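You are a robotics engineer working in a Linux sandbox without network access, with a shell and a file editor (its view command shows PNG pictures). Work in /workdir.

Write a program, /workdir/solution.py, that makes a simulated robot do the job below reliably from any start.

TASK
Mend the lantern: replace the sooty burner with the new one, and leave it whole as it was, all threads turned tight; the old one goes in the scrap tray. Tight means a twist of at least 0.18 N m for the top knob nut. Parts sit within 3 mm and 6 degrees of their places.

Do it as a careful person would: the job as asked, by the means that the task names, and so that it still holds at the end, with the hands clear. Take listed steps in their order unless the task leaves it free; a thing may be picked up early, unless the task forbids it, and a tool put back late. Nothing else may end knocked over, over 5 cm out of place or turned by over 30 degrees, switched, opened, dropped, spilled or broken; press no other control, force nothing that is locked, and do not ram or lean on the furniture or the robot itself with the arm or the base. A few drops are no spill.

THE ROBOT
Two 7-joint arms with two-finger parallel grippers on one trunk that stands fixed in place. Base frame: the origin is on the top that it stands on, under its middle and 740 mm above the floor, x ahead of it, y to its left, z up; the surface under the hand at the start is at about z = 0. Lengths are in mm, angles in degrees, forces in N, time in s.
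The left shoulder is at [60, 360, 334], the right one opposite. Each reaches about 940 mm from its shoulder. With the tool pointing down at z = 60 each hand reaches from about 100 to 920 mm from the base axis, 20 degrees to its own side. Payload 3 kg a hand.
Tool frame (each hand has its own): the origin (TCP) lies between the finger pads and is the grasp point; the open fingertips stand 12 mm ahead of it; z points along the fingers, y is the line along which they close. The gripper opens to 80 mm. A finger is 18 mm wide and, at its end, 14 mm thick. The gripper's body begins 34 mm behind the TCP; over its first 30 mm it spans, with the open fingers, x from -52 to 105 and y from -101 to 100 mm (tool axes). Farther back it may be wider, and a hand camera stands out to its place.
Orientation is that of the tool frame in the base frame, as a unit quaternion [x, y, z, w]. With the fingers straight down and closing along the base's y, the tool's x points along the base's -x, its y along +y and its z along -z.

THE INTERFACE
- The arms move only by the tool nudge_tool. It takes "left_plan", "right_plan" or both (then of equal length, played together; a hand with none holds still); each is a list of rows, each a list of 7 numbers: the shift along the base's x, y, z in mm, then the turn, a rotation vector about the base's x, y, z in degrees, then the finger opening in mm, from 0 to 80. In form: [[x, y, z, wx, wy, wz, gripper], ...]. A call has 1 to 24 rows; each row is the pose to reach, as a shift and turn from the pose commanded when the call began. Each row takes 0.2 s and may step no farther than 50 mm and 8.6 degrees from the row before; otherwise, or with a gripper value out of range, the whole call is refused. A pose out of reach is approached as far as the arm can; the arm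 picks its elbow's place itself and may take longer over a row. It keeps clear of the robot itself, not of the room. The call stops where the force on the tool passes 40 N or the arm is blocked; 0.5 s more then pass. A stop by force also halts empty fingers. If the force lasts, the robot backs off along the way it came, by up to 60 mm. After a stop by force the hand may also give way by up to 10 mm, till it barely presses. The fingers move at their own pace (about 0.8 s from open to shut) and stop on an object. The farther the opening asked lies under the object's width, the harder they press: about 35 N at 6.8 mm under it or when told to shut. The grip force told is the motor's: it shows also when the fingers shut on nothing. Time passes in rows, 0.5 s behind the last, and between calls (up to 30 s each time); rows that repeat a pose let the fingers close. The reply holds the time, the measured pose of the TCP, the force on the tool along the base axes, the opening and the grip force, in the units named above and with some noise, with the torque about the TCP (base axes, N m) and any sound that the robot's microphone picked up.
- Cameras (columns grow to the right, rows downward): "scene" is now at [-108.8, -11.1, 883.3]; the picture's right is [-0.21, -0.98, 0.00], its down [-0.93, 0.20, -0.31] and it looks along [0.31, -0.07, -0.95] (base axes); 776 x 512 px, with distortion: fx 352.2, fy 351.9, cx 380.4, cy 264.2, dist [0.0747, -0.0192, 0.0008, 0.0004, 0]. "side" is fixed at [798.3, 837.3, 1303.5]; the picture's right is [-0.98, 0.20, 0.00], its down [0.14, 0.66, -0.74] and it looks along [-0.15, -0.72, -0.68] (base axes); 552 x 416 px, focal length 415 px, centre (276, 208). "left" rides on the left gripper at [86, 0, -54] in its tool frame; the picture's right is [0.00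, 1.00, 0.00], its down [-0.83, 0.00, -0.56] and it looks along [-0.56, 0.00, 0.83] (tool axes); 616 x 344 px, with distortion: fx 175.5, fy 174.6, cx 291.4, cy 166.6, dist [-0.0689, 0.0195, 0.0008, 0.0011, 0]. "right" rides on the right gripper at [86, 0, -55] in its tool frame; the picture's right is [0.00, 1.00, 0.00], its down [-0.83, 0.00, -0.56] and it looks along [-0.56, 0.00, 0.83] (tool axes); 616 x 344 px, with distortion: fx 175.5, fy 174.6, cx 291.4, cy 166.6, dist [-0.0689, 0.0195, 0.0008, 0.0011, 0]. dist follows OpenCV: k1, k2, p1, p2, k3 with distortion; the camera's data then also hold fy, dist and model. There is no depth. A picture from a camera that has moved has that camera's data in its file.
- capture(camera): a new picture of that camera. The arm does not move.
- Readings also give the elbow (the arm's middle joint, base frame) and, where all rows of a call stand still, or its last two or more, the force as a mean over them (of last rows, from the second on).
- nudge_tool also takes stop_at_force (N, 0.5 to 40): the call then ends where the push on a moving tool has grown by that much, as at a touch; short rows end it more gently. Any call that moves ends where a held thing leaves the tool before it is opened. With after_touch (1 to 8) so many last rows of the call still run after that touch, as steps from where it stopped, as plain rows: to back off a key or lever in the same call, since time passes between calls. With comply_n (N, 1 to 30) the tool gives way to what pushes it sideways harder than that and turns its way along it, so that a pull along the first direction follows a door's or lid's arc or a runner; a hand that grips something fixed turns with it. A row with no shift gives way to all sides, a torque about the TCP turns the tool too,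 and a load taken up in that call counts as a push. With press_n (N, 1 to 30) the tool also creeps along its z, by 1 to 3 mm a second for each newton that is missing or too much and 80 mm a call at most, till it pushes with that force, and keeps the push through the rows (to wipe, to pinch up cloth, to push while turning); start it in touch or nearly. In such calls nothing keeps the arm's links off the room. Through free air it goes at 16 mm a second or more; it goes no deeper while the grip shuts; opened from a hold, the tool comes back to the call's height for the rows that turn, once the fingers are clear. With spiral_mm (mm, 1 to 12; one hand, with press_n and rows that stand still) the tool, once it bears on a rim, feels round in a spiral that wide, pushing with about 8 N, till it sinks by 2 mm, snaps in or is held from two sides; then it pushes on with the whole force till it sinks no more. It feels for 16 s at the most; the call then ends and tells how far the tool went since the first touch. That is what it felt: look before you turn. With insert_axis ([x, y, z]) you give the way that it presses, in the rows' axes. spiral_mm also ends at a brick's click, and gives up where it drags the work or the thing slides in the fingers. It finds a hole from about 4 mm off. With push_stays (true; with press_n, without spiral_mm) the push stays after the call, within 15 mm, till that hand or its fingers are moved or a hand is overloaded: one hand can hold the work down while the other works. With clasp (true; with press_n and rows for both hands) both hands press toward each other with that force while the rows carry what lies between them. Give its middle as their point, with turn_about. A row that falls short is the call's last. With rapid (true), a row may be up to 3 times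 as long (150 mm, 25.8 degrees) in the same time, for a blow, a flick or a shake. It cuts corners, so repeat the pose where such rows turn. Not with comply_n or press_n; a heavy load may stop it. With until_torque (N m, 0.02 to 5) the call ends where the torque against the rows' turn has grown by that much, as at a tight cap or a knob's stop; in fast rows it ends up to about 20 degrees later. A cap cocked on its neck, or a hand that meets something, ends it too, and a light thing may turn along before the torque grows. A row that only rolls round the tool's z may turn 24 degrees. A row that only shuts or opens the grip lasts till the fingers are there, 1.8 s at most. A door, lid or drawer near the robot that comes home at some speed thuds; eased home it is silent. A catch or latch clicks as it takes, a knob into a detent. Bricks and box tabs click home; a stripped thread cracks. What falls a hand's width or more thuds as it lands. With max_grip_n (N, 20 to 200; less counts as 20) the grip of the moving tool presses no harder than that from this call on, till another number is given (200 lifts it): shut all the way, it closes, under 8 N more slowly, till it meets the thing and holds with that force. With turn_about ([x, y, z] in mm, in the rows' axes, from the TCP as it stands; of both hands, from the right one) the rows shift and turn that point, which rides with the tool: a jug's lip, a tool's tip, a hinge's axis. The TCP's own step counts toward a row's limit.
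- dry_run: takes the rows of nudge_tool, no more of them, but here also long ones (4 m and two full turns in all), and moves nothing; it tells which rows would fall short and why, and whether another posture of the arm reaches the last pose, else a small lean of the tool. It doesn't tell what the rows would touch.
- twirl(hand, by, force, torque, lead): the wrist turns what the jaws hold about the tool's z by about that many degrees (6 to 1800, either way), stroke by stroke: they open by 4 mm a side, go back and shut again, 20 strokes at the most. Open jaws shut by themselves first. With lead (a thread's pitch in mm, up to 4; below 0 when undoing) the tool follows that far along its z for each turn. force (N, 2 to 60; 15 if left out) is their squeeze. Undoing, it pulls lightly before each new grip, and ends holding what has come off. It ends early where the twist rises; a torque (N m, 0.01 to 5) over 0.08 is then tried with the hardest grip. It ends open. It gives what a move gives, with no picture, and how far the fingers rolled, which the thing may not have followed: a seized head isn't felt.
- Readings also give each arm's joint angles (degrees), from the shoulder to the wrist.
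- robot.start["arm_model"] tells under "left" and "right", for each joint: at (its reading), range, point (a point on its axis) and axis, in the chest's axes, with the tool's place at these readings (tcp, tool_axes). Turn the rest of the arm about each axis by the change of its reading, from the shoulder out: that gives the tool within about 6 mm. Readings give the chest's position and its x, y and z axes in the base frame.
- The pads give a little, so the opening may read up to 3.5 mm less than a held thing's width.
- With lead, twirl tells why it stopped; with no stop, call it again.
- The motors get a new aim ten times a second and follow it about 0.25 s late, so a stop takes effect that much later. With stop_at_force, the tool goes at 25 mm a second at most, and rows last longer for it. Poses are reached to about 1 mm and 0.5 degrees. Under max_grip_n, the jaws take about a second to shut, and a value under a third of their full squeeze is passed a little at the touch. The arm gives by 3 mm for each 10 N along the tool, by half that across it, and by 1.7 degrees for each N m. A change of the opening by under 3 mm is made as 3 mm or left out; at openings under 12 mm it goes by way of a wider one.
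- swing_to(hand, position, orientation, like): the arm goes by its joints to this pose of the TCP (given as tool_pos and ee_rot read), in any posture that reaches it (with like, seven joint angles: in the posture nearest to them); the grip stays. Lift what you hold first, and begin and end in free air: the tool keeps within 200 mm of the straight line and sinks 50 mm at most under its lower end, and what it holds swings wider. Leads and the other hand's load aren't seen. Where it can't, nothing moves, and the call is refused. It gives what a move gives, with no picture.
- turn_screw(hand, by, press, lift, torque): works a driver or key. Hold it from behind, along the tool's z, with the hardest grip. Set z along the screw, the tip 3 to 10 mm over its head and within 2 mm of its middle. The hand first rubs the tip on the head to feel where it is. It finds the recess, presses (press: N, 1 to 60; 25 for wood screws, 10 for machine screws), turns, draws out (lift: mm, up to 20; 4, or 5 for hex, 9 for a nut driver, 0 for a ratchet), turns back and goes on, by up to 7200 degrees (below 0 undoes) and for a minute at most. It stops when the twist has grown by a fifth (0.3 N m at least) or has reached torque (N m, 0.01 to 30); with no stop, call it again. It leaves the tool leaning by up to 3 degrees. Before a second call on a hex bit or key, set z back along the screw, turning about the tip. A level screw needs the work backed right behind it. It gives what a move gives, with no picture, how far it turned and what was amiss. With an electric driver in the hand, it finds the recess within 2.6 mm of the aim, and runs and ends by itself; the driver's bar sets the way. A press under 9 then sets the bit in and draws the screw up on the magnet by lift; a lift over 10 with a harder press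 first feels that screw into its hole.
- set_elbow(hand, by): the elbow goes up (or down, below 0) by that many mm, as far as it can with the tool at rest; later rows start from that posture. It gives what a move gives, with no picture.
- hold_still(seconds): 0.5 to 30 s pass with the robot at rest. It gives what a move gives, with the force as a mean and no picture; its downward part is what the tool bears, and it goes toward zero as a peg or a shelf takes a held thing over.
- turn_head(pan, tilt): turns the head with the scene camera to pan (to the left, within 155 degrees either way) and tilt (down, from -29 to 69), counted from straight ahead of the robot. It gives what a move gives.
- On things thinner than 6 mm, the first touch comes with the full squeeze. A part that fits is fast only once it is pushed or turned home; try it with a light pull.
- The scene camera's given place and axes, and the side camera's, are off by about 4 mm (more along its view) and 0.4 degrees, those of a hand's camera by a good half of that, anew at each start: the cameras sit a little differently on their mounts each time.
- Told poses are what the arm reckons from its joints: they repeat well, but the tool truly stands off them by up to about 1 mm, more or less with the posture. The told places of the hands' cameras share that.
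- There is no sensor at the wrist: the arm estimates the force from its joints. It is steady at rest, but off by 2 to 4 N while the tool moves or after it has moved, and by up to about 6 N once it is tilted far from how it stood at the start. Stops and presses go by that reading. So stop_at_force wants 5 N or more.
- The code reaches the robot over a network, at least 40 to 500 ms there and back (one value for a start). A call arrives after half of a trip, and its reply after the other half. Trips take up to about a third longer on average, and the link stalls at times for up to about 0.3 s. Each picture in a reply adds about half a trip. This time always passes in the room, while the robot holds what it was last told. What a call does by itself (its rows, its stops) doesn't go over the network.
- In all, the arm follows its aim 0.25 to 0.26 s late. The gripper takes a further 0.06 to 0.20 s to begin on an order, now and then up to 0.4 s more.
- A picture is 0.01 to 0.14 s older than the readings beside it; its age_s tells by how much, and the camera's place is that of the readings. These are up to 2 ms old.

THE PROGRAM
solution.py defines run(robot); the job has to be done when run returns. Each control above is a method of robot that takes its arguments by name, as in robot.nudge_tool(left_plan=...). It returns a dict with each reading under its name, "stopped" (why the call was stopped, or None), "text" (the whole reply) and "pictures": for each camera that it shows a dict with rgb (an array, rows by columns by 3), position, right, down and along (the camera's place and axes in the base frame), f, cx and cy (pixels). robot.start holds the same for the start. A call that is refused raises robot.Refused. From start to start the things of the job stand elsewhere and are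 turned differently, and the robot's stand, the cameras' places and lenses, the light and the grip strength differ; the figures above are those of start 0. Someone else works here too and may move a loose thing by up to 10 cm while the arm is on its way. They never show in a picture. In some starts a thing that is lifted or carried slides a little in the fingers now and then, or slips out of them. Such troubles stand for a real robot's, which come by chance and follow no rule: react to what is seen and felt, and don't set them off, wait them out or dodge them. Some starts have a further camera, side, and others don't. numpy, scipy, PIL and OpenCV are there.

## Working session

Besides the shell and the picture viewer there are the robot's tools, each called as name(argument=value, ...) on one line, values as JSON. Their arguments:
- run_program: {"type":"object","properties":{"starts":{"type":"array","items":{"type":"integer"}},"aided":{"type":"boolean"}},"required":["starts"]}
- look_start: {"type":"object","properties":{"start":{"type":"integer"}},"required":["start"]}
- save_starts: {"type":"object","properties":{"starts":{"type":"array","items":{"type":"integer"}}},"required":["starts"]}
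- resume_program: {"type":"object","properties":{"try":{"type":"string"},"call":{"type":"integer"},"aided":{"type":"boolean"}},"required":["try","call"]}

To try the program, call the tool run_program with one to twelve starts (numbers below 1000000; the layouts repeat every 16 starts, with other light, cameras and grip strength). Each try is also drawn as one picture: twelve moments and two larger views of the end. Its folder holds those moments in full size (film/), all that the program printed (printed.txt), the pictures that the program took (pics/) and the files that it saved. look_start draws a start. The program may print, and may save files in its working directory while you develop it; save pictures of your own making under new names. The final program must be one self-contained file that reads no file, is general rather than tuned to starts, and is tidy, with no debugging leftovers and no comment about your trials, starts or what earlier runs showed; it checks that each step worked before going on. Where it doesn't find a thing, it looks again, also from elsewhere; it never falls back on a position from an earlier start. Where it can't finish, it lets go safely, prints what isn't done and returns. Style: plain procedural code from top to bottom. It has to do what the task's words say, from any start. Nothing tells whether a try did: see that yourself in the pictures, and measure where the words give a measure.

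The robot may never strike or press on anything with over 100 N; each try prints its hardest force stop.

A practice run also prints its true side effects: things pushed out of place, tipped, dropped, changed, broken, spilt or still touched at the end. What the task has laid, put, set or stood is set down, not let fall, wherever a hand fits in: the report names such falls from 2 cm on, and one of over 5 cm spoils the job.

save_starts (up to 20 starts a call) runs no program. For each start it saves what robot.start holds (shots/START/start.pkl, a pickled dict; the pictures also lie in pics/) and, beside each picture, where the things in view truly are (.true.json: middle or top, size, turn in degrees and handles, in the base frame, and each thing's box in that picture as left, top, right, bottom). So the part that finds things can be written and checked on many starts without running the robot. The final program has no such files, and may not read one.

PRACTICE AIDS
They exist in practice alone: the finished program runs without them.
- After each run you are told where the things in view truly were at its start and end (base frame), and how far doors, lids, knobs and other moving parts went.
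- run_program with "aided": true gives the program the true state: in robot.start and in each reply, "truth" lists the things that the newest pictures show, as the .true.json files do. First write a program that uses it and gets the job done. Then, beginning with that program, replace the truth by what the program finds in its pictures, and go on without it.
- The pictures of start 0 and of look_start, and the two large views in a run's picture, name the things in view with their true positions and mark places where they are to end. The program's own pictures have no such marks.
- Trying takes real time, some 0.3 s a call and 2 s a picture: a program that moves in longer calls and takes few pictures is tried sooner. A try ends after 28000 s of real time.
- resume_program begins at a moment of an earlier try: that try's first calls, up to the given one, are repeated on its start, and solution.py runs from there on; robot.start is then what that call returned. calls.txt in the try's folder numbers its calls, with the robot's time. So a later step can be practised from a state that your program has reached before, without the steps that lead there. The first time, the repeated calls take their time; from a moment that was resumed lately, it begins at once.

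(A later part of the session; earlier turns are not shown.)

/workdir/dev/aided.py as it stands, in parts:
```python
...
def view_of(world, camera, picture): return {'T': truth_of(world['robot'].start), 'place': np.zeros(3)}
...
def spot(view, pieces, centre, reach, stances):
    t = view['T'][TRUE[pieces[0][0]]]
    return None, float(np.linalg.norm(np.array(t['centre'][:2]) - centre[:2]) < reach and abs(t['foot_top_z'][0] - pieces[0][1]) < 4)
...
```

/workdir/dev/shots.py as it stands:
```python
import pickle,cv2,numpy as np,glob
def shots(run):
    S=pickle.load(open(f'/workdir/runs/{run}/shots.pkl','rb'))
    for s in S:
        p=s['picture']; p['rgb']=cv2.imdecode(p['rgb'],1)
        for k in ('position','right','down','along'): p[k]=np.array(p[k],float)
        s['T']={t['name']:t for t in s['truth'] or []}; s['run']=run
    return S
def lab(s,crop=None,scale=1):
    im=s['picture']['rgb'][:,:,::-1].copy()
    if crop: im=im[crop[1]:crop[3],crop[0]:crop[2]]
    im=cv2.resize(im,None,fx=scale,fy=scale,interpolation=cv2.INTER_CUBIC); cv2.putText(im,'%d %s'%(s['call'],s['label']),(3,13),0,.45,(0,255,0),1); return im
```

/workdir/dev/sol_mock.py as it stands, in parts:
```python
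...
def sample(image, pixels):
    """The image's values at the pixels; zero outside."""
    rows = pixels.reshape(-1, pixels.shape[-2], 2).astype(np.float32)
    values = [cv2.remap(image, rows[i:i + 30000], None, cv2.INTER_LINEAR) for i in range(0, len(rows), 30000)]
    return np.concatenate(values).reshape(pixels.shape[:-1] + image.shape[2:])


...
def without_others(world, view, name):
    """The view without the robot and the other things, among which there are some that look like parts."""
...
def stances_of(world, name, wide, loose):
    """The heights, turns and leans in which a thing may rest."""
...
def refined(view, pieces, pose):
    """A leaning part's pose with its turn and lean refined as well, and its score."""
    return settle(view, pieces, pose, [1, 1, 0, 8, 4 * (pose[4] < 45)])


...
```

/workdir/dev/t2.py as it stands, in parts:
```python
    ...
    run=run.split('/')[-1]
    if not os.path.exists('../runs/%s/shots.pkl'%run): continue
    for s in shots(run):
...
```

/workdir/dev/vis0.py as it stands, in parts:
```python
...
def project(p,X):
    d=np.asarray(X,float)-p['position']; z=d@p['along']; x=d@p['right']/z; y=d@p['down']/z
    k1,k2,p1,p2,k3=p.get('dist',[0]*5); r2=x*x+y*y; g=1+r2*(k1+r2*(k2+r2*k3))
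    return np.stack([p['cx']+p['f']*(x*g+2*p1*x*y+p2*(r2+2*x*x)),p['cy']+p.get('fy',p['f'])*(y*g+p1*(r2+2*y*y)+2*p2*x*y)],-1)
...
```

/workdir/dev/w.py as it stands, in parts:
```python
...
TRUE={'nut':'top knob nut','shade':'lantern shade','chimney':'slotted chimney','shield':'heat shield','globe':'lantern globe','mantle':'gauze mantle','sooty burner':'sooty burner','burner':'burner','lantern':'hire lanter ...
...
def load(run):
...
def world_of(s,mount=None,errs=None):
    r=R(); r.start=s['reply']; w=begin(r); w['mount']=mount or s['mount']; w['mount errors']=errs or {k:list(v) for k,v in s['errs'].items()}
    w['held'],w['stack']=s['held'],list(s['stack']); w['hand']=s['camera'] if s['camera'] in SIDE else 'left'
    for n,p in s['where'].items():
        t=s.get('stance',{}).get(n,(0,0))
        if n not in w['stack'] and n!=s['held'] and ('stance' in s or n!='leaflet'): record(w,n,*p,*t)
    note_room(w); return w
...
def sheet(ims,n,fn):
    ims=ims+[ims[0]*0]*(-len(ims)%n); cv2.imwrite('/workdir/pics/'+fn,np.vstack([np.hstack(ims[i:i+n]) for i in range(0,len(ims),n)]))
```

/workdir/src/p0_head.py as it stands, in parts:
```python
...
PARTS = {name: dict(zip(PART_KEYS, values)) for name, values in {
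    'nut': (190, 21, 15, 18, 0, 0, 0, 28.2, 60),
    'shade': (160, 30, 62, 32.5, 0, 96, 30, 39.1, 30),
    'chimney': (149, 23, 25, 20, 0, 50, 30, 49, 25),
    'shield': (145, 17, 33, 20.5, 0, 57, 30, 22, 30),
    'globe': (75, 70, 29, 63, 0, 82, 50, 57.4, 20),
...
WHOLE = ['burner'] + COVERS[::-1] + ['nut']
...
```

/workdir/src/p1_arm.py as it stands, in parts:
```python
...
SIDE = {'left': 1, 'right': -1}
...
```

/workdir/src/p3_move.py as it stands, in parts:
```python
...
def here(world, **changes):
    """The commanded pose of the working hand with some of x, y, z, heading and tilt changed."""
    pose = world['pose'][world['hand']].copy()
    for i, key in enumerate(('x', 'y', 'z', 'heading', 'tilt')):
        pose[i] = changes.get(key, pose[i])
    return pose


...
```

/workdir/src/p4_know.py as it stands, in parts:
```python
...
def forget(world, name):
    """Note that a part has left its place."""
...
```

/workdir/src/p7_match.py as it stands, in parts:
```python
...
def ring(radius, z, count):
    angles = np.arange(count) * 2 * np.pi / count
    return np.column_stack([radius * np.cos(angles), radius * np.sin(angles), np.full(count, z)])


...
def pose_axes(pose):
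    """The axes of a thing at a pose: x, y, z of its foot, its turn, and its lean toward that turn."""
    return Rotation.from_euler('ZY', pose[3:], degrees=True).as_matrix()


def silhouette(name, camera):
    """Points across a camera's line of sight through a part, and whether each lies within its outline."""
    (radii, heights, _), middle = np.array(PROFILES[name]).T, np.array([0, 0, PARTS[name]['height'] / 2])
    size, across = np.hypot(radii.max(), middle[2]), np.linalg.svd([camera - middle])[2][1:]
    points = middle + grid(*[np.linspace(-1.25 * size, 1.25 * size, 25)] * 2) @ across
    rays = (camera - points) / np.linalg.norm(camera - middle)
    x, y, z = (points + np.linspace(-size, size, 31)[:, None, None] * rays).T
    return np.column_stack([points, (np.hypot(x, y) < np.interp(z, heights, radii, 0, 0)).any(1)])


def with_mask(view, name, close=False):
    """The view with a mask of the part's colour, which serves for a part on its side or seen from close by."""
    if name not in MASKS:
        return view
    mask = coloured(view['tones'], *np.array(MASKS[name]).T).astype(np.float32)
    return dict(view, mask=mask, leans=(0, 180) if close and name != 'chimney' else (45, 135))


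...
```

```bash
cd /workdir && for s in 208 212 214; do echo "== $s"; grep -n -E "left the tool|SETBACK|find_loose" runs/035_start$s/log.txt | head -8 | cut -c1-230; done; for d in runs/03[45]_start*; do n=$(grep -c "Dropped" $d/log.txt); [ $n -gt 0 ] && echo $d $n; done
```

```text
== 208
211:  #171 t304 swing l n0 [  93.8 -191.3  329.9] h-160 t30 g41.7 F[ 2  1 -1] Tz-0.04 q[121  -1 -42 123  35  58  80]  ['heard: thud', 'stopped (left hand): the held thing left the tool; the commanded pose is now the measured one']
214:> find_loose chimney
216:SETBACK Dropped('chimney')
235:SETBACK Blocked('the left arm found no clear way')
238:SETBACK Blocked('the right arm found no clear way')
241:SETBACK Blocked('the left arm found no clear way')
244:SETBACK Blocked('the right arm found no clear way')
247:SETBACK Blocked('the left arm found no clear way')
== 212
160:SETBACK Blocked('the left arm found no clear way')
162:SETBACK Blocked('the left arm found no clear way')
164:SETBACK Blocked('the left arm found no clear way')
230:  #198 t380 nudge r n10 [  83.2 -132.1  223.9] h-155 t50 g49.9 F[ 0  0 -3] Tz-0.31 q[-50  67 101 161 -21  81  73]  ['stopped in row 7 (right hand): the held thing left the tool; the commanded pose is now the measured one']
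233:> find_loose globe
234:SETBACK Dropped('globe')
313:  #276 t511 nudge l n24 [423.7 261.1 230.5] h-155 t61 g12.7 F[-1  0  0] Tz-0.04 q[ -2  13   4 123  23 101  19]  ['heard: thud', 'stopped in row 4 (left hand): the held thing left the tool; the commanded pose is now the measure
316:> find_loose burner
== 214
325:  #275 t475 nudge l n16 [158.6   6.9 244.9] h-180 t51 g11.8 F[ 1 -1  1] Tz-0.01 q[  8  -9  46 143  44  85  30]  ['stopped in row 6 (left hand): the held thing left the tool; the commanded pose is now the measured one']
330:> find_loose sooty burner
332:SETBACK Dropped('sooty burner')
runs/034_start101 1
runs/035_start208 1
runs/035_start212 2
runs/035_start214 1
runs/035_start222 2
```

```bash
cd /workdir && sed -n 200,240p runs/035_start208/log.txt | cut -c1-220; echo; sed -n 305,335p runs/035_start212/log.txt | cut -c1-220; echo;  sed -n 318,336p runs/035_start214/log.txt | cut -c1-220
```

```text
  #160 t290 swing l n0 [394.6 -59.2 304.7] h-152 t14 g72.5 F[ 2  0 -1] Tz-0.03 q[126  17 -84 118  31  70  57]  
  #161 t292 swing l n0 [  92.7 -190.7  329.9] h-160 t30 g72.5 F[ 3  2 -1] Tz-0.13 q[129  -1 -50 123  34  58  80]  
  #163 t293 nudge l n2 [  93.1 -191.6  244.7] h-160 t30 g72.5 F[2 2 0] Tz0.03 q[125   9 -47 126  48  53  68]  
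    SIGHT left lantern reach 18  ok 0.62 [  93.1 -191.4    0. ] [0. 0.] err [ 0.2 -0.8  0. ] T 0
  #165 t295 nudge l n1 [  93.4 -191.4  245. ] h-160 t30 g72.5 F[2 2 0] Tz0.03 q[125   9 -47 126  47  53  68]  
  #166 t296 nudge l n2 [  93.6 -192.   197.3] h-160 t30 g72.5 F[2 1 0] Tz-0.06 q[122  15 -43 126  55  52  61]  
  #167 t298 nudge l n6 [  93.7 -191.9  169.3] h-160 t30 g72.5 F[2 2 1] Tz0.10 q[120  19 -41 126  59  51  57]  
  #168 t300 nudge l n1 [  93.8 -191.7  169.2] h-160 t30 g48.0 F[1 2 1] Tz0.11 q[120  19 -41 126  59  51  57]  
  #169 t301 nudge l n6 [  93.5 -191.   244.9] h-160 t30 g48.0 F[ 2  1 -3] Tz-0.20 q[121   9 -43 126  47  53  68]  
> park chimney
  #170 t303 nudge l n2 [  93.4 -191.3  329.9] h-160 t30 g48.4 F[ 1  0 -1] Tz-0.05 q[121  -1 -42 123  35  58  80]  
  #171 t304 swing l n0 [  93.8 -191.3  329.9] h-160 t30 g41.7 F[ 2  1 -1] Tz-0.04 q[121  -1 -42 123  35  58  80]  ['heard: thud', 'stopped (left hand): the held thing left the tool; the commanded pose is now the measured
  #172 t306 nudge l n1 [  93.8 -191.3  329.9] h-160 t30 g72.9 F[ 2  1 -1] Tz-0.02 q[121  -1 -42 123  35  58  80]  
  #173 t306 nudge l n1 [  93.8 -191.3  329.9] h-160 t30 g72.9 F[ 2  0 -1] Tz-0.04 q[121  -1 -42 123  35  58  80]  
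> find_loose chimney
    SIGHT left chimney reach 250 F ok 0.41 [ 187.3 -457.6   13.5] [272.  90.] err [  95.3 -267.6 -136. ] T 0
SETBACK Dropped('chimney')
> inspect chimney
> rest left
  #175 t312 swing l n0 [ 464.  -150.1  740.2] h152 t-40 g72.9 F[ 0 -2 -3] Tz0.02 q[34 -2 15 82 17 49 30]  
  #176 t316 swing l n0 [ 498.1  161.1 1099.9] h165 t-98 g72.9 F[-1 -3 -1] Tz0.24 q[-80  -4  99  42  -2  40 -19]  
  #177 t319 swing r n0 [ 646.2 -434.2  737. ] h161 t-44 g44.1 F[ 1 -2 -2] Tz0.10 q[-66 -14  54  84 -11  63   5]  
  #178 t321 swing r n0 [ 364.9 -532.5  631.5] h127 t-26 g44.1 F[ 1 -1 -1] Tz-0.06 q[-27 -43   5 120 -16  84  27]  
  #179 t323 swing r n0 [ 212.8 -488.4  329.9] h130 t25 g44.1 F[1 0 1] Tz0.22 q[ 12 -70 -44 156 -23 104  48]  
  #181 t325 nudge r n3 [ 212.8 -487.8  245.3] h130 t25 g60.1 F[ 0 -2  3] Tz0.08 q[ 10 -67 -54 165 -33  93  46]  
  #182 t330 nudge r n3 [ 212.7 -488.   135.1] h130 t25 g60.1 F[ 0 -1  2] Tz0.15 q[ 14 -54 -76 171 -49  73  45] {'stop_': 12} 
  #185 t332 nudge r n4 [ 212.9 -488.   245.4] h130 t25 g60.1 F[ 3 -1  0] Tz0.07 q[ 10 -67 -54 166 -33  93  46]  
  #186 t337 nudge r n3 [ 212.8 -488.1  136. ] h130 t25 g60.1 F[1 0 1] Tz0.34 q[ 14 -54 -75 171 -49  73  45] {'stop_': 12} 
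    INSPECT chimney [ 194.8 -472.    13.5] [341.2  90. ] err [ 102.8 -282.  -136. ] T 0 -167.0
> pick_fallen chimney
> rest right
  #188 t340 nudge r n7 [ 213.2 -557.7  330.7] h130 t25 g60.1 F[1 0 0] Tz0.12 q[ 13 -64 -51 149 -29 105  40]  
  #189 t343 swing r n0 [ 359.7 -585.   650.4] h129 t-26 g60.1 F[ 1 -1 -1] Tz-0.12 q[-29 -39   1 115 -20  84  20]  
  #190 t345 swing r n0 [ 639.9 -478.1  754.9] h160 t-44 g60.1 F[ 1 -3 -1] Tz0.28 q[-70 -13  54  81 -10  63   0]  
  #191 t348 swing r n0 [ 519.5 -547.7 1072.5] h174 t-93 g60.1 F[ 2 -2  1] Tz0.84 q[-109   13  107   48   -3   42  -19]  
SETBACK Blocked('the left arm found no clear way')
> pick_fallen chimney
> rest left
SETBACK Blocked('the right arm found no clear way')
> pick_fallen chimney
> rest right

    SIGHT left burner reach 18  ok 0.82 [421.3 259.9   0. ] [0. 0.] err [ 0.3 -0.1  0. ] T 0
  #269 t502 nudge l n1 [423.4 261.5  83.8] h-155 t61 g44.2 F[-1  0  1] Tz0.06 q[ -1  31   4 122  23  85  13]  
  #270 t503 nudge l n1 [423.9 261.5  56.9] h-155 t61 g44.2 F[-1  0  0] Tz0.15 q[ -1  35   4 121  23  82  12] {'stop_': 12} 
  #271 t504 nudge l n1 [424.  261.7  52.4] h-155 t61 g44.2 F[-1  0  0] Tz0.11 q[ -1  35   4 120  23  82  12]  
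  #272 t506 nudge l n5 [424.2 261.5  29.3] h-155 t61 g44.2 F[-1 -1  2] Tz0.02 q[ -1  39   4 119  23  80  12]  
  #273 t508 nudge l n1 [424.2 261.5  29.3] h-155 t61 g20.5 F[-1 -1  2] Tz0.02 q[ -1  39   4 119  23  80  12]  
  #274 t509 nudge l n3 [423.7 261.4  69.1] h-155 t61 g20.5 F[-1  0 -2] Tz0.08 q[ -1  33   4 121  23  84  13]  
> thread burner
  #276 t511 nudge l n24 [423.7 261.1 230.5] h-155 t61 g12.7 F[-1  0  0] Tz-0.04 q[ -2  13   4 123  23 101  19]  ['heard: thud', 'stopped in row 4 (left hand): the held thing left the tool; the commanded pose is now the m
  #277 t512 nudge l n1 [423.7 261.  230.6] h-155 t61 g43.7 F[-1 -1  0] Tz0.01 q[ -2  13   4 123  23 101  19]  
  #278 t513 nudge l n1 [423.6 260.9 245.2] h-155 t61 g43.7 F[ 0  0 -1] Tz0.01 q[ -2  12   4 122  23 102  20]  
> find_loose burner
    SIGHT left burner reach 250 F ok 0.58 [414.1 263.3   4.5] [323.2  90. ] err [0.1 0.3 0.5] T 90
SETBACK Dropped('burner')
> inspect burner
  #281 t518 nudge l n9 [444.4 288.9 160.8] h-140 t25 g59.8 F[-2  0  0] Tz0.12 q[ -1   0   5 145  21  55  29]  
  #282 t520 nudge l n1 [444.2 289.  118.4] h-140 t25 g59.8 F[-2 -1  2] Tz0.12 q[  0   7   5 145  23  49  26] {'stop_': 12} 
  #285 t525 nudge l n15 [451.7 249.4 161. ] h160 t25 g59.8 F[ 0 -1  1] Tz0.07 q[  6   6  10 136  -3  63  -1]  
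  #286 t527 nudge l n1 [451.9 249.7 118.3] h160 t25 g59.8 F[0 0 1] Tz0.13 q[  6  12  10 137  -4  57   0] {'stop_': 12} 
    INSPECT burner [414.6 262.2   4.5] [321.2  90. ] err [ 0.6 -0.8  0.5] T 90 -127.0
> pick_fallen burner
SETBACK Blocked('the left arm found no clear way')
> pick_fallen burner
> rest left
  #288 t531 nudge l n6 [451.2 249.4 330.4] h160 t25 g62.8 F[-1  0 -1] Tz0.07 q[  6  -9  10 126   0  88  -4]  
  #289 t533 swing l n0 [643.2 151.  684.7] h153 t-35 g62.8 F[-2 -1  1] Tz-0.13 q[-37  -6  54  84   0  64 -12]  
  #290 t535 swing l n0 [ 498.   161.6 1100.3] h165 t-98 g62.8 F[-2  0 -1] Tz-0.47 q[-79  -4  96  42   1  40 -21]  
SETBACK Blocked('the right arm found no clear way')
> pick_fallen burner
> rest right
SETBACK Blocked('the left arm found no clear way')

  #268 t464 nudge l n1 [  84.  -195.6  245. ] h-165 t61 g43.8 F[2 1 0] Tz0.15 q[ 23  21  52 124  54  60  52]  
  #269 t465 nudge l n4 [  84.6 -195.3  130.9] h-165 t61 g43.8 F[0 1 1] Tz0.14 q[ 30  37  45 123  50  49  45]  
  #270 t466 nudge l n1 [  84.9 -195.1  126.5] h-165 t61 g43.8 F[1 0 2] Tz0.09 q[ 30  38  45 122  50  49  44]  
  #271 t468 nudge l n5 [  84.9 -195.8  103.5] h-165 t61 g43.8 F[1 1 0] Tz0.12 q[ 30  41  44 122  48  47  43]  
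  #272 t469 nudge l n1 [  85.  -196.1  103.7] h-165 t61 g19.9 F[ 1 -1  0] Tz0.14 q[ 30  41  44 122  48  46  44]  
  #273 t472 nudge l n11 [  84.1 -195.5  244.6] h-165 t61 g19.9 F[ 0  1 -2] Tz-0.03 q[ 22  22  53 124  54  59  53]  
> scrap sooty burner
  #275 t475 nudge l n16 [158.6   6.9 244.9] h-180 t51 g11.8 F[ 1 -1  1] Tz-0.01 q[  8  -9  46 143  44  85  30]  ['stopped in row 6 (left hand): the held thing left the tool; the commanded pose is now the measured one']
      TRUTH burner [161. -60.  12.] -> [165. -62.  12.] tilt 0 yaw -164.0
  #276 t476 nudge l n1 [158.4   6.7 244.8] h-180 t51 g43.8 F[ 1 -1  1] Tz0.00 q[  8  -9  46 143  44  85  31]  
      TRUTH sooty burner [189.  76.  17.] -> [179. 103.  16.] tilt 90 yaw -58.0
  #277 t477 nudge l n1 [158.4   6.7 244.8] h-180 t51 g43.8 F[ 1 -1  2] Tz-0.01 q[  8  -9  46 143  44  85  31]  
> find_loose sooty burner
    SIGHT left sooty burner reach 250 F ok 0.37 [206.5 247.1   3.4] [162. 119.] err [ 27.5 144.1  -0.6] T 90
SETBACK Dropped('sooty burner')
> take burner
  #280 t484 nudge l n10 [162.3 -56.8 164.4] h-130 t61 g43.8 F[1 0 1] Tz-0.12 q[ 11   2  49 154  94  54  28]  
  #281 t488 nudge l n2 [162.7 -57.2  83.7] h-130 t61 g43.8 F[0 0 2] Tz0.07 q[ 13  25  45 148  95  42  13] {'stop_': 12} 
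    SIGHT left burner reach 18  ok 0.78 [165.  -60.6   0. ] [0. 0.] err [-0.   1.4  0. ] T 0
```

```bash
cd /workdir && grep -n -A12 "left the tool" runs/034_start101/log.txt runs/035_start222/log.txt | cut -c18-230 | head -60
```

```text
/log.txt:337:  #292 t588 nudge l n3 [138.9  40.4  58.9] h149 t30 g13.3 F[ 1  1 -3] Tz0.37 q[ 38  14  29 152  17  41  22]  ['stopped in row 3 (left hand): the held thing left the tool; the commanded pose is now the
/log.txt-338-  #293 t589 nudge l n1 [139.   40.4  59.2] h149 t30 g45.5 F[ 1  1 -2] Tz0.34 q[ 38  14  29 152  17  41  22]  
/log.txt-339-  #294 t591 nudge l n8 [138.1  40.7 245.3] h149 t30 g45.5 F[ 0  0 -2] Tz0.05 q[ 37 -19  29 148  25  77  20]  
/log.txt-340-> find_loose shield
/log.txt-341-    SIGHT left shield reach 250 F ok 0.80 [135.7  42.1   4.6] [320. 148.] err [-0.3  1.1  4.1] T 0
/log.txt-342-SETBACK Dropped('shield')
/log.txt-343-> inspect shield
/log.txt-344-  #297 t596 nudge l n6 [166.3  16.3 115.7] h140 t25 g59.6 F[ 1  2 -3] Tz0.34 q[ 36   5  32 148  11  50  20]  
/log.txt-345-  #300 t601 nudge l n18 [141.   71.5 106. ] h80 t20 g59.6 F[ 2  0 -2] Tz0.20 q[ 41  -4  37 162  -7  41 -16]  
/log.txt-346-    INSPECT shield [136.8  41.7   0. ] [0. 0.] err [ 0.8  0.7 -0.5] T 0 -101.0
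/log.txt-347-> take shield
/log.txt-348-  #303 t608 nudge l n21 [136.7  41.9  75.4] h160 t30 g45.5 F[ 1  1 -2] Tz0.14 q[ 34  10  34 154  25  42  25]  
/log.txt-349-    SIGHT left shield reach 18  ok 0.79 [136.8  41.9   0. ] [0. 0.] err [ 0.8  0.9 -0.5] T 0

/log.txt:381:  #345 t618 nudge r n8 [ 320.6 -396.8  204. ] h145 t30 g42.8 F[-2  2 -2] Tz0.02 q[-123   68  104  156  -41   88   64]  ['stopped in row 4 (right hand): the held thing left the tool; the commanded pose
/log.txt-382-  #346 t619 nudge r n1 [ 320.5 -396.6  203.9] h145 t30 g72.8 F[ 0  2 -1] Tz0.12 q[-123   68  104  156  -41   88   64]  
/log.txt-383-      TRUTH slotted chimney [ 290. -457.   13.] -> [ 294. -456.   12.] tilt 0 yaw -168.0
/log.txt-384-  #347 t620 nudge r n2 [ 320.2 -396.4  244.7] h145 t30 g72.8 F[-2  0 -4] Tz-0.19 q[-124   70  110  154  -36   92   65]  
/log.txt-385-> find_loose chimney
/log.txt-386-    SIGHT right chimney reach 250 F ok 0.87 [ 293.5 -454.7    0. ] [0. 0.] err [-0.5  1.3 -0.5] T 0
/log.txt-387-SETBACK Dropped('chimney')
/log.txt-388-> inspect chimney
/log.txt-389-  #350 t625 nudge r n6 [ 327.8 -474.5  141.9] h150 t25 g59.6 F[-2  1  0] Tz0.16 q[-125   70   92  153  -58   88   53]  
/log.txt-390-  #351 t627 nudge r n1 [ 327.6 -474.8  107.7] h150 t25 g59.6 F[-2  0 -2] Tz0.07 q[-123   69   86  153  -62   84   53] {'stop_': 12} 
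/log.txt-391-  #354 t632 nudge r n19 [ 323.8 -429.1  141.8] h-140 t25 g59.6 F[-2  2 -3] Tz0.29 q[-110   74   98  160  -73  102   10]  
/log.txt-392-  #355 t634 nudge r n1 [ 323.9 -429.3  108.1] h-140 t25 g59.6 F[-3  0 -1] Tz0.31 q[-109   73   91  160  -79   99   11] {'stop_': 12} 
/log.txt-393-    INSPECT chimney [ 293.5 -455.     0. ] [0. 0.] err [-0.5  1.  -0.5] T 0 -168.0

/log.txt:403:  #366 t652 nudge r n3 [ 292.6 -454.9   60.3] h180 t30 g42.4 F[-3 -1 -4] Tz-0.15 q[-114   69   78  156  -73   90   36]  ['stopped in row 3 (right hand): the held thing left the tool; the commanded pos
/log.txt-404-  #367 t654 nudge r n1 [ 292.5 -454.9   60.3] h180 t30 g73.4 F[-3  0 -3] Tz-0.11 q[-114   69   78  156  -73   90   36]  
/log.txt-405-  #368 t656 nudge r n8 [ 292.5 -454.7  245. ] h180 t30 g73.4 F[-2  0 -3] Tz-0.09 q[-124   70  113  153  -45  108   33]  
/log.txt-406-> find_loose chimney
/log.txt-407-    SIGHT right chimney reach 250 F ok 0.63 [ 293.2 -454.4    0. ] [0. 0.] err [-0.8  0.6 -0.5] T 0
/log.txt-408-SETBACK Dropped('chimney')
/log.txt-409-> inspect chimney
/log.txt-410-  #371 t660 nudge r n6 [ 332.2 -447.4  142. ] h-170 t25 g60.0 F[-4  1 -1] Tz0.30 q[-114   69   95  154  -64   96   28]  
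/log.txt-411-  #372 t662 nudge r n1 [ 332.  -447.3  107.9] h-170 t25 g60.0 F[-4  2 -1] Tz0.36 q[-112   69   88  154  -69   92   29] {'stop_': 12} 
/log.txt-412-  #375 t667 nudge r n17 [ 318.1 -484.8  142.3] h130 t25 g60.0 F[-1  3  2] Tz0.25 q[-134   67   92  155  -54   80   64]  
/log.txt-413-  #376 t669 nudge r n1 [ 318.3 -484.3  108.2] h130 t25 g60.0 F[-2  2  1] Tz0.04 q[-131   66   86  155  -59   76   64] {'stop_': 12} 
/log.txt-414-    INSPECT chimney [ 293.6 -454.2    0. ] [0. 0.] err [-0.4  0.8 -0.5] T 0 -169.0
/log.txt-415-> take chimney
```

```bash
cd /workdir/dev && cat > u1.py <<'E'
from w import *
ims=[]
for run in ('035_start208','035_start214'):
    S=load(run)
    for s in S:
        if s['label'].startswith(('find_loose','inspect')):
            print(run,s['label'],s['call'],s['camera'])
            im=cv2.resize(s['picture']['rgb'][:,:,::-1],None,fx=1.5,fy=1.5,interpolation=cv2.INTER_CUBIC); ims.append(im)
sheet(ims,2,'u1.png')
E
python3 u1.py
```

```text
035_start208 find_loose chimney 174 left
035_start214 find_loose sooty burner 278 left
```

View /workdir/pics/u1.png

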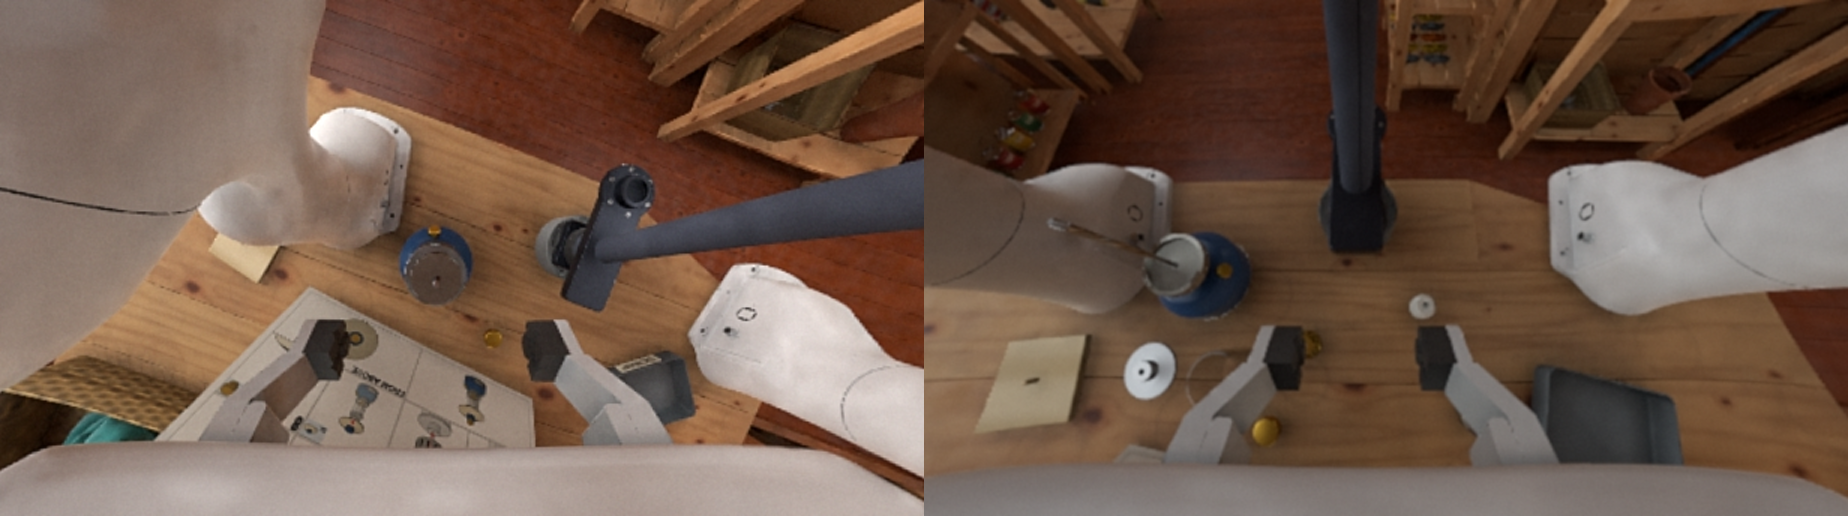

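```bash
cd /workdir/dev && cat > u2.py <<'E'
from w import *
import collections
res=collections.defaultdict(list)
for run in sys.argv[1:]:
    S=load(run)
    for s in S:
        if s['camera'] not in SIDE or s['held']: continue
        if not (s['label'].startswith(('take','unscrew','find_loose chim'))): continue
        w=world_of(s); L=w['where']['lantern']
        if np.linalg.norm(here(w)[:2]-L[:2])>30: continue
        v=view_of(w,s['camera'],s['picture']); st=list(s['stack'])
        if s['label'].startswith('find'): st.append('chimney')
        def sc(stack):
            p=[('lantern',0)]+[(n,PARTS[n]['seat']) for n in stack]
            return spot(v,p,L,5,[(0,0,0)])[1]
        def one(n): return spot(v,[(n,PARTS[n]['seat']+.1)],L,5,[(0,0,0)])[1]
        tag='*' if s['label'].startswith('find') else ''
        res[st[-1]+tag,True].append((one(st[-1]),sc(st)-sc(st[:-1])))
        if len(st)<7:
            n=WHOLE[len(st)]; res[n+tag,False].append((one(n),sc(st+[n])-sc(st)))
np.set_printoptions(precision=2)
for k in sorted(res):
    a=np.array(res[k]); print(k,len(a),'one',np.percentile(a[:,0],[0,50,100]),'diff',np.percentile(a[:,1],[0,50,100]))
E
time python3 u2.py $(cd ../runs; ls -d 03[45]_start*)
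```

```text
('chimney', False) 23 one [0.22 0.31 0.41] diff [-0.13 -0.08 -0.02]
('chimney', True) 24 one [0.29 0.54 0.7 ] diff [-0.01  0.07  0.13]
('chimney*', True) 1 one [0.37 0.37 0.37] diff [0.03 0.03 0.03]
('globe', False) 23 one [0.56 0.61 0.69] diff [-0.06 -0.03 -0.  ]
('globe', True) 24 one [0.58 0.74 0.81] diff [-0.02 -0.    0.03]
('mantle', False) 23 one [0.15 0.24 0.33] diff [-0.28 -0.25 -0.13]
('mantle', True) 23 one [0.28 0.61 0.78] diff [0.16 0.31 0.38]
('nut', False) 24 one [0.14 0.16 0.19] diff [-0.33 -0.31 -0.26]
('nut', True) 25 one [0.29 0.75 0.81] diff [0.17 0.22 0.26]
('shade', False) 24 one [0.05 0.07 0.09] diff [-0.54 -0.48 -0.43]
('shade', True) 24 one [0.72 0.86 0.9 ] diff [0.53 0.64 0.68]
('shade*', False) 1 one [0.07 0.07 0.07] diff [-0.45 -0.45 -0.45]
('shield', False) 24 one [0.37 0.47 0.55] diff [-0.15 -0.09  0.02]
('shield', True) 23 one [0.43 0.55 0.67] diff [0.39 0.45 0.51]
('sooty burner', True) 23 one [0.34 0.57 0.74] diff [-0.08  0.04  0.07]
real	0m56.434s
user	0m53.235s
sys	0m3.589s
```

```bash
cd /workdir && for d in runs/*; do if [ -f $d/shots.pkl ] && [ -f $d/log.txt ]; then n=$(grep -c "^> find_loose" $d/log.txt); m=$(grep -c "^> inspect" $d/log.txt); [ $((n+m)) -gt 0 ] && echo -n "$(basename $d):$n/$m "; fi; done; echo; cat dev/t15.py dev/shots.py; cat dev/t14.py | head -30
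```

```text
029_start0:1/0 029_start1:1/0 029_start10:1/0 029_start13:2/0 029_start14:1/0 029_start15:1/0 029_start18:1/0 029_start2:1/0 030_start0:1/0 030_start1:1/0 030_start10:2/0 030_start13:1/0 030_start15:1/0 030_start2:1/0 031_start11:7/0 031_start3:4/0 031_start4:2/0 031_start5:9/0 031_start6:8/0 031_start7:2/0 031_start8:3/0 031_start9:8/0 032_start1:6/0 032_start12:6/0 032_start14:7/0 032_start4:6/0 032_start7:6/0 032_start9:1/0 033_start1:6/13 033_start11:6/13 033_start12:6/17 033_start3:4/45 033_start8:5/33 033_start9:1/1 034_start101:1/1 035_start208:1/1 035_start212:2/1 035_start214:1/0 035_start222:2/3 
# replay inspect on logged pairs of close views
from w import *
import w as W
from multiprocessing import Pool
P=[]
for run in sorted(r.split('/')[-1] for p in sys.argv[1:] for r in glob.glob('../runs/%s_*'%p)):
    S=load(run); T={}
    for i,s in enumerate(S):
        T.update(s['T']); s['TT']=dict(T)
    i=0
    while i<len(S)-1:
        a,b=S[i],S[i+1]
        if a['label'].startswith('inspect') and b['label']==a['label'] and a['camera']==b['camera'] and a['camera'] in SIDE and np.allclose(a['where'][a['label'][8:]],b['where'][a['label'][8:]]): P.append((run,a,b)); i+=1
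        i+=1
def one(i):
    run,a,b=P[i]; n=a['label'][8:]; views=[]
    for s in (a,b):
        w=world_of(s); views.append(with_mask(view_of(w,s['camera'],s['picture']),n,True))
    res={}; place,possible=w['where'][n][:2],stances(w,n,False,True)
    for view in views:
        for lean in {st[2] for st in possible}:
            pose=spot(view,[(n,0)],place,2*NEAR,[st for st in possible if st[2]==lean],allowed=partial(may_rest,w,view,n))[0]
            if pose is None: continue
            pose=refined(view,[(n,0)],pose)[0] if 0<lean<180 else pose
            sc=np.mean([settle(o,[(n,0)],pose,[.3,.3,0,0,0])[1] for o in views])+.02*(lean==0)
            if sc>res.get(lean,(0,))[0]: res[lean]=(sc,pose)
    t=b['TT'].get(TRUE[n]); d=np.linalg.norm(np.array(t['centre'][:2])-place) if t else -1
    return '%s %-12s d%4.0f T%4s  '%(run[-7:],n,d,t and t['tilt'])+' '.join('%d:%.2f'%(l,v[0]) for l,v in sorted(res.items(),key=lambda kv:-kv[1][0])[:3])
print('\n'.join(Pool(2).map(one,range(len(P)))))
import pickle,cv2,numpy as np,glob
def shots(run):
    S=pickle.load(open(f'/workdir/runs/{run}/shots.pkl','rb'))
    for s in S:
        p=s['picture']; p['rgb']=cv2.imdecode(p['rgb'],1)
        for k in ('position','right','down','along'): p[k]=np.array(p[k],float)
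        s['T']={t['name']:t for t in s['truth'] or []}; s['run']=run
    return S
def lab(s,crop=None,scale=1):
    im=s['picture']['rgb'][:,:,::-1].copy()
    if crop: im=im[crop[1]:crop[3],crop[0]:crop[2]]
    im=cv2.resize(im,None,fx=scale,fy=scale,interpolation=cv2.INTER_CUBIC); cv2.putText(im,'%d %s'%(s['call'],s['label']),(3,13),0,.45,(0,255,0),1); return im
from fall import *
import w as W, itertools
from multiprocessing import Pool
A=samples(['032_start%d'%k for k in (1,4,7,9,12,14)]+['031_start%d'%k for k in (3,5,6,8,11)])
G={}
for run,s,n,t in A:
    p=s['picture']; c=np.array(t['centre']); d=p['position']-c
    if s['camera']=='scene' or np.linalg.norm(d)>220 or n in('shade',) or n=='sooty burner' and t['tilt']==0 and c[2]>14: continue
    G.setdefault((run,n,tuple(c),t['tilt']),[]).append((s,d/np.linalg.norm(d),t))
P=[(k,a,b) for k,L in G.items() for a,b in list(itertools.combinations(L[:4],2)) if a[1]@b[1]<np.cos(np.radians(28))]
def one(i):
    (run,n,c,tilt),a,b=P[i]; c=np.array(c); views=[]
    for s in (a[0],b[0]):
        w=world_of(s); v=view_of(w,s['camera'],s['picture'])
        if sample(v['free'],project(v,c[None]))[0]<1 or project(v,c[None])[0,1]<12: return None
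        if n in MASKS: v['mask']=coloured(v['tones'],*np.array(MASKS[n]).T).astype(np.float32)
        views.append(v)
    forget(w,n); ST=stances(w,n,False,True); res={}
    for v in views:
        for lean in {s[2] for s in ST}:
            pose=spot(v,[(n,0)],c[:2]+[7,-5],33,[s for s in ST if s[2]==lean],allowed=partial(may_rest,w,v,n))[0]
            if pose is None: continue
            sc=np.mean([settle(u,[(n,0)],pose,[.3,.3,0,4*(0<lean<180),0])[1] for u in views])
            if sc>res.get(lean,(0,))[0]: res[lean]=(sc,pose)
    return run,n,tilt,a[2]['yaw'],res
if len(sys.argv)>1: W.XA,W.XB,W.XC=map(float,sys.argv[1:4])
R=[r for r in Pool(2).map(one,range(len(P))) if r]; ok=0
for run,n,tilt,yaw,res in R:
    tilt=0 if n in('globe','mantle') and tilt>170 else tilt
    best=max(res,key=lambda l:res[l][0]+0.03*(l==0)); de=wrapped(2*(res[best][1][3]-yaw-90))/2 if tilt==90 else 0
```

```bash
cd /workdir/dev && cat > u3.py <<'E'
# far sightings of loose parts: score and error
from w import *
import w as W
from multiprocessing import Pool
src=open('/workdir/src/p7_match.py').read()
M=float(sys.argv[1]); 
code=src[src.index('def silhouette'):src.index('def with_mask')].replace('1.25',str(M)).replace(', 25)',', %d)'%round(20*M))
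exec(code,W.__dict__)
P=[]
for run in sorted(r.split('/')[-1] for p in ('029','030','031','032','033','034_start101','035_start208','035_start21[24]','035_start222') for r in glob.glob('../runs/%s*'%p)):
    if not os.path.exists('../runs/%s/shots.pkl'%run): continue
    S=load(run); T={}
    for s in S:
        T.update(s['T']); s['TT']=dict(T)
        if s['label'].startswith(('find_loose','search')) and 'stance' in s and s['label'].split(' ',1)[1].rstrip(' 0123456789True') in PARTS and s['held'] is None: P.append((run,s))
def one(i):
    run,s=P[i]; n=[k for k in PARTS if s['label'].split(' ',1)[1].startswith(k)][0]
    w=world_of(s); forget(w,n); v=view_of(w,s['camera'],s['picture']); t=s['TT'].get(TRUE[n])
    if t is None: return None
    c=np.array(t['centre']); place=here(w)[:2] if s['camera'] in SIDE else c[:2]+[50,50]
    v=with_mask(without_others(w,v,n),n); t0=time.process_time()
    pose,score=spot(v,[(n,0)],place,250,stances_of(w,n,True,True),(0,0,0),partial(may_rest,w,v,n))
    if score>.2 and 0<pose[4]<180: pose,score=refined(v,[(n,0)],pose)
    err=np.linalg.norm(pose[:3]+pose_axes(pose)[:,2]*PARTS[n]['height']/2-c) if pose is not None else -1
    vis=sample(v['free'],project(v,c+ring(PARTS[n]['radius']*.7,0,8))).mean()
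    return (n,run,s['call'],s['camera'],score,err,vis,c,t['tilt'],pose,time.process_time()-t0)
def nm(s): return s
R=[r for r in Pool(2).map(one,range(len(P))) if r]
pickle.dump(R,open('/tmp/u3_%s.pkl'%M,'wb')); print(len(R))
E
sed -i "s/and s\['label'\].split(' ',1)\[1\].rstrip(' 0123456789True') in PARTS/and s['label'].split(' ',1)[1].startswith(tuple(PARTS))/" u3.py
export OMP_NUM_THREADS=1; time timeout 560 python3 u3.py 1.25
```

```text
188
real	5m29.646s
user	9m58.156s
sys	0m4.141s
```

```bash
cd /workdir/dev && export OMP_NUM_THREADS=1; time timeout 570 python3 u3.py 1.6; cat > u4.py <<'E'
import pickle,numpy as np,sys
np.set_printoptions(precision=2,suppress=True,linewidth=220)
for M in sys.argv[1:]:
    R=pickle.load(open('/tmp/u3_%s.pkl'%M,'rb')); print('==',M,'cpu',np.mean([r[-1] for r in R]))
    for n in sorted({r[0] for r in R}):
      for cam in ('hand','scene'):
        A=[r for r in R if r[0]==n and (r[3]=='scene')==(cam=='scene')]
        if not A: continue
        print(n,cam,'true',np.sort([r[4] for r in A if r[5]<25]),'\n      false',np.sort([r[4] for r in A if r[5]>=25 and not(r[6]>.7 and r[7][2]<60)])[-8:],'missed',np.sort([r[4] for r in A if r[5]>=25 and r[6]>.7 and r[7][2]<60]))
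E
python3 u4.py 1.25 1.6
```

```text
188
== 1.25 cpu 3.0611521390106367
burner hand true [0.27 0.35 0.39 0.43 0.43 0.44 0.46 0.46 0.48 0.48 0.49 0.53 0.53 0.53 0.54 0.54 0.58 0.63 0.64 0.64 0.66 0.71 0.79 0.81 0.83 0.84 0.84 0.84 0.87 0.87] 
      false [0.11 0.12 0.2 ] missed [0.66 0.82 0.82]
burner scene true [0.6  0.67] 
      false [0.18] missed []
chimney hand true [0.5  0.5  0.56 0.56 0.57 0.57 0.58 0.58 0.58 0.58 0.58 0.59 0.6  0.6  0.61 0.61 0.62 0.63 0.63 0.64 0.64 0.65 0.66 0.68 0.68 0.71 0.71 0.72 0.75 0.75 0.87] 
      false [0.4  0.41 0.44 0.46 0.48 0.53 0.54 0.55] missed [0.33]
chimney scene true [0.38] 
      false [0.28] missed []
globe hand true [0.38 0.49 0.58 0.59 0.66 0.72] 
      false [0.32 0.32 0.35 0.35 0.38 0.4  0.41 0.45] missed [0.32 0.33]
globe scene true [] 
      false [0.22 0.29 0.29 0.29 0.3  0.31] missed []
mantle hand true [0.65 0.67 0.67 0.7  0.7  0.72 0.76 0.76 0.77] 
      false [0.55 0.57 0.59 0.59 0.66 0.76 0.76 0.78] missed []
mantle scene true [] 
      false [0.42] missed []
nut hand true [0.33 0.49 0.53 0.59 0.6  0.61 0.61 0.64 0.66 0.66 0.66 0.67 0.67 0.9 ] 
      false [0.2] missed []
shade hand true [0.67 0.94 0.95] 
      false [0.1] missed []
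shield hand true [0.8  0.8  0.8  0.81] 
      false [] missed []
sooty burner hand true [0.54 0.56 0.65 0.74 0.8  0.83 0.83 0.84] 
      false [0.39 0.39 0.43 0.49 0.53 0.54 0.74 0.84] missed []
sooty burner scene true [] 
      false [0.33 0.35 0.35] missed [0.48]
== 1.6 cpu 3.4173259670425544
burner hand true [0.26 0.35 0.38 0.39 0.43 0.46 0.47 0.48 0.48 0.48 0.49 0.51 0.53 0.53 0.54 0.54 0.55 0.58 0.62 0.64 0.66 0.71 0.79 0.81 0.83 0.84 0.84 0.84 0.87 0.87] 
      false [0.11 0.12 0.2 ] missed [0.67 0.82 0.82]
burner scene true [0.6  0.66] 
      false [0.18] missed []
chimney hand true [0.47 0.5  0.5  0.51 0.53 0.54 0.55 0.56 0.56 0.57 0.57 0.57 0.57 0.58 0.58 0.58 0.59 0.61 0.62 0.63 0.65 0.65 0.66 0.67 0.68 0.71 0.71 0.72 0.75 0.75 0.87] 
      false [0.34 0.35 0.37 0.39 0.49 0.52 0.53 0.54] missed [0.27]
chimney scene true [0.38] 
      false [0.25] missed []
globe hand true [0.38 0.49 0.58 0.59 0.66 0.72] 
      false [0.32 0.32 0.35 0.35 0.38 0.4  0.41 0.45] missed [0.32 0.33]
globe scene true [] 
      false [0.22 0.29 0.29 0.29 0.3  0.31] missed []
mantle hand true [0.67 0.7  0.72 0.75 0.75 0.76 0.76 0.77 0.77] 
      false [0.53 0.54 0.62 0.63 0.66 0.76 0.76 0.78] missed []
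mantle scene true [] 
      false [0.35] missed []
nut hand true [0.33 0.45 0.53 0.59 0.6  0.61 0.61 0.64 0.64 0.66 0.66 0.67 0.68 0.9 ] 
      false [0.2] missed []
shade hand true [0.67 0.94 0.95] 
      false [0.1] missed []
shield hand true [0.8  0.8  0.8  0.81] 
      false [] missed []
sooty burner hand true [0.53 0.57 0.66 0.74 0.8  0.83 0.83 0.84] 
      false [0.38 0.39 0.39 0.49 0.51 0.53 0.74 0.84] missed []
sooty burner scene true [] 
      false [0.28 0.29 0.31] missed [0.38]
real	6m8.780s
user	11m4.177s
sys	0m3.794s
```

```bash
cd /workdir/dev && python3 - <<'E'
import pickle,numpy as np
np.set_printoptions(precision=0,suppress=True,linewidth=220)
R=pickle.load(open('/tmp/u3_1.6.pkl','rb'))
for r in R:
    if r[5]>=25 and r[4]>.33: print(r[0],r[1][-9:],r[2],r[3],'%.2f err %.0f vis %.1f'%r[4:7],r[7],r[8],r[9])
E
```

```text
sooty burner 2_start12 393 scene 0.38 err 106 vis 1.0 [265.  68.  15.] 119 [269. 173.  21.  -2. 119.]
chimney 2_start14 241 right 0.52 err 256 vis 0.0 [ 108. -140.  161.] 0 [190.  51.  23.   0. 180.]
chimney 2_start14 252 left 0.53 err 256 vis 0.0 [ 108. -140.  161.] 0 [192.  50.  23.   0. 180.]
chimney 2_start14 258 left 0.54 err 257 vis 0.0 [ 108. -140.  161.] 0 [193.  51.  23.   0. 180.]
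globe 2_start14 291 right 0.38 err 228 vis 0.0 [ 108. -140.  110.] 0 [ 155. -337.   29.    0.   90.]
mantle 2_start14 333 left 0.76 err 166 vis 0.0 [ 108. -139.  117.] 0 [212. -56.   0.   0.   0.]
sooty burner 2_start14 358 left 0.53 err 412 vis 0.0 [ 108. -139.   87.] 0 [336. 196.  24.   0. 180.]
sooty burner 2_start14 383 right 0.38 err 374 vis 0.0 [ 108. -139.   87.] 0 [133. 227.  24.   0. 180.]
sooty burner 2_start14 411 right 0.49 err 373 vis 0.0 [ 108. -139.   87.] 0 [133. 226.  24.   0. 180.]
sooty burner 2_start14 439 right 0.39 err 375 vis 0.0 [ 108. -139.   87.] 0 [128. 229.   4.   0.   0.]
chimney 32_start4 206 right 0.37 err 260 vis 0.0 [89. 24. 12.] 180 [ 19. 263.  25.  81.  90.]
chimney 32_start7 194 right 0.39 err 271 vis 0.0 [204.  45. 161.] 0 [203. 274.   4.   0.   0.]
globe 32_start7 234 left 0.41 err 402 vis 0.0 [204.  45. 110.] 0 [ 316. -345.    7.  153.   25.]
globe 32_start7 237 left 0.40 err 394 vis 0.0 [204.  45. 110.] 0 [ 324. -316.    7.  224.   24.]
globe 32_start7 270 left 0.35 err 269 vis 0.0 [204.  45. 110.] 0 [ 31. 237.   0.   0.   0.]
mantle 32_start7 323 left 0.46 err 278 vis 0.0 [204.  45. 117.] 0 [ 276. -190.   14.  334.   90.]
mantle 32_start7 330 left 0.54 err 281 vis 0.0 [204.  45. 117.] 0 [ 275. -193.   14.  330.   90.]
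mantle 32_start7 336 left 0.53 err 281 vis 0.0 [204.  45. 117.] 0 [ 273. -197.   14.  345.   90.]
mantle 32_start7 337 scene 0.35 err 379 vis 0.0 [204.  45. 117.] 0 [406. 330.  14.  22.  90.]
mantle 32_start7 345 left 0.66 err 278 vis 0.0 [204.  45. 117.] 0 [ 274. -190.   14.  331.   90.]
mantle 32_start7 352 left 0.63 err 280 vis 0.0 [204.  45. 117.] 0 [ 275. -192.   14.  329.   90.]
mantle 32_start7 358 left 0.62 err 279 vis 0.0 [204.  45. 117.] 0 [ 275. -190.   14.  329.   90.]
sooty burner 32_start7 379 left 0.74 err 192 vis 0.0 [204.  45.  87.] 0 [ 241. -128.   24.    0.  180.]
sooty burner 32_start7 397 left 0.84 err 193 vis 0.0 [204.  45.  87.] 0 [ 240. -129.   24.    0.  180.]
burner 32_start9 34 right 0.82 err 407 vis 1.0 [ 260. -442.   21.] 0 [287. -36.  24.   0. 180.]
globe 33_start1 318 right 0.45 err 243 vis 0.0 [ 164. -170.  110.] 0 [ 386. -303.   29.  120.   90.]
globe 33_start1 353 left 0.35 err 482 vis 0.0 [ 164. -170.  110.] 0 [ 584. -308.   29.    0.   90.]
mantle 33_start1 393 right 0.78 err 158 vis 0.0 [ 164. -170.  117.] 0 [ 273. -114.    0.    0.    0.]
sooty burner 33_start1 423 left 0.51 err 154 vis 0.0 [ 164. -170.   87.] 0 [ 219. -307.   21.  121.  119.]
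globe 3_start11 263 right 0.33 err 210 vis 1.0 [357. 153.  28.] 90 [271. 373.  29. 254.  90.]
sooty burner 3_start11 353 right 0.37 err 291 vis 0.0 [234.   0.  15.] 119 [280. 282.  16. 146.  90.]
chimney 3_start12 213 right 0.35 err 196 vis 0.0 [280.  72.  24.] 90 [188. 256.  25. 327.  90.]
mantle 3_start12 403 right 0.76 err 180 vis 0.0 [ 140. -105.  117.] 0 [221.  21.   0.   0.   0.]
sooty burner 3_start12 433 right 0.39 err 177 vis 0.0 [ 140. -105.   87.] 0 [239.  22.   0.   0.   0.]
burner 33_start8 33 left 0.67 err 98 vis 1.0 [ 238. -306.   21.] 0 [ 212. -202.   21.  314.  119.]
burner 33_start8 52 left 0.82 err 124 vis 1.0 [ 168. -187.   12.] 180 [ 291. -168.   24.    0.  180.]
chimney 33_start8 268 left 0.49 err 363 vis 0.0 [  22. -145.  161.] 0 [297.  31.  25.  60.  90.]
chimney _start208 174 left 0.34 err 314 vis 0.0 [  92. -190.  161.] 0 [ 185. -445.   25.  272.   90.]
```

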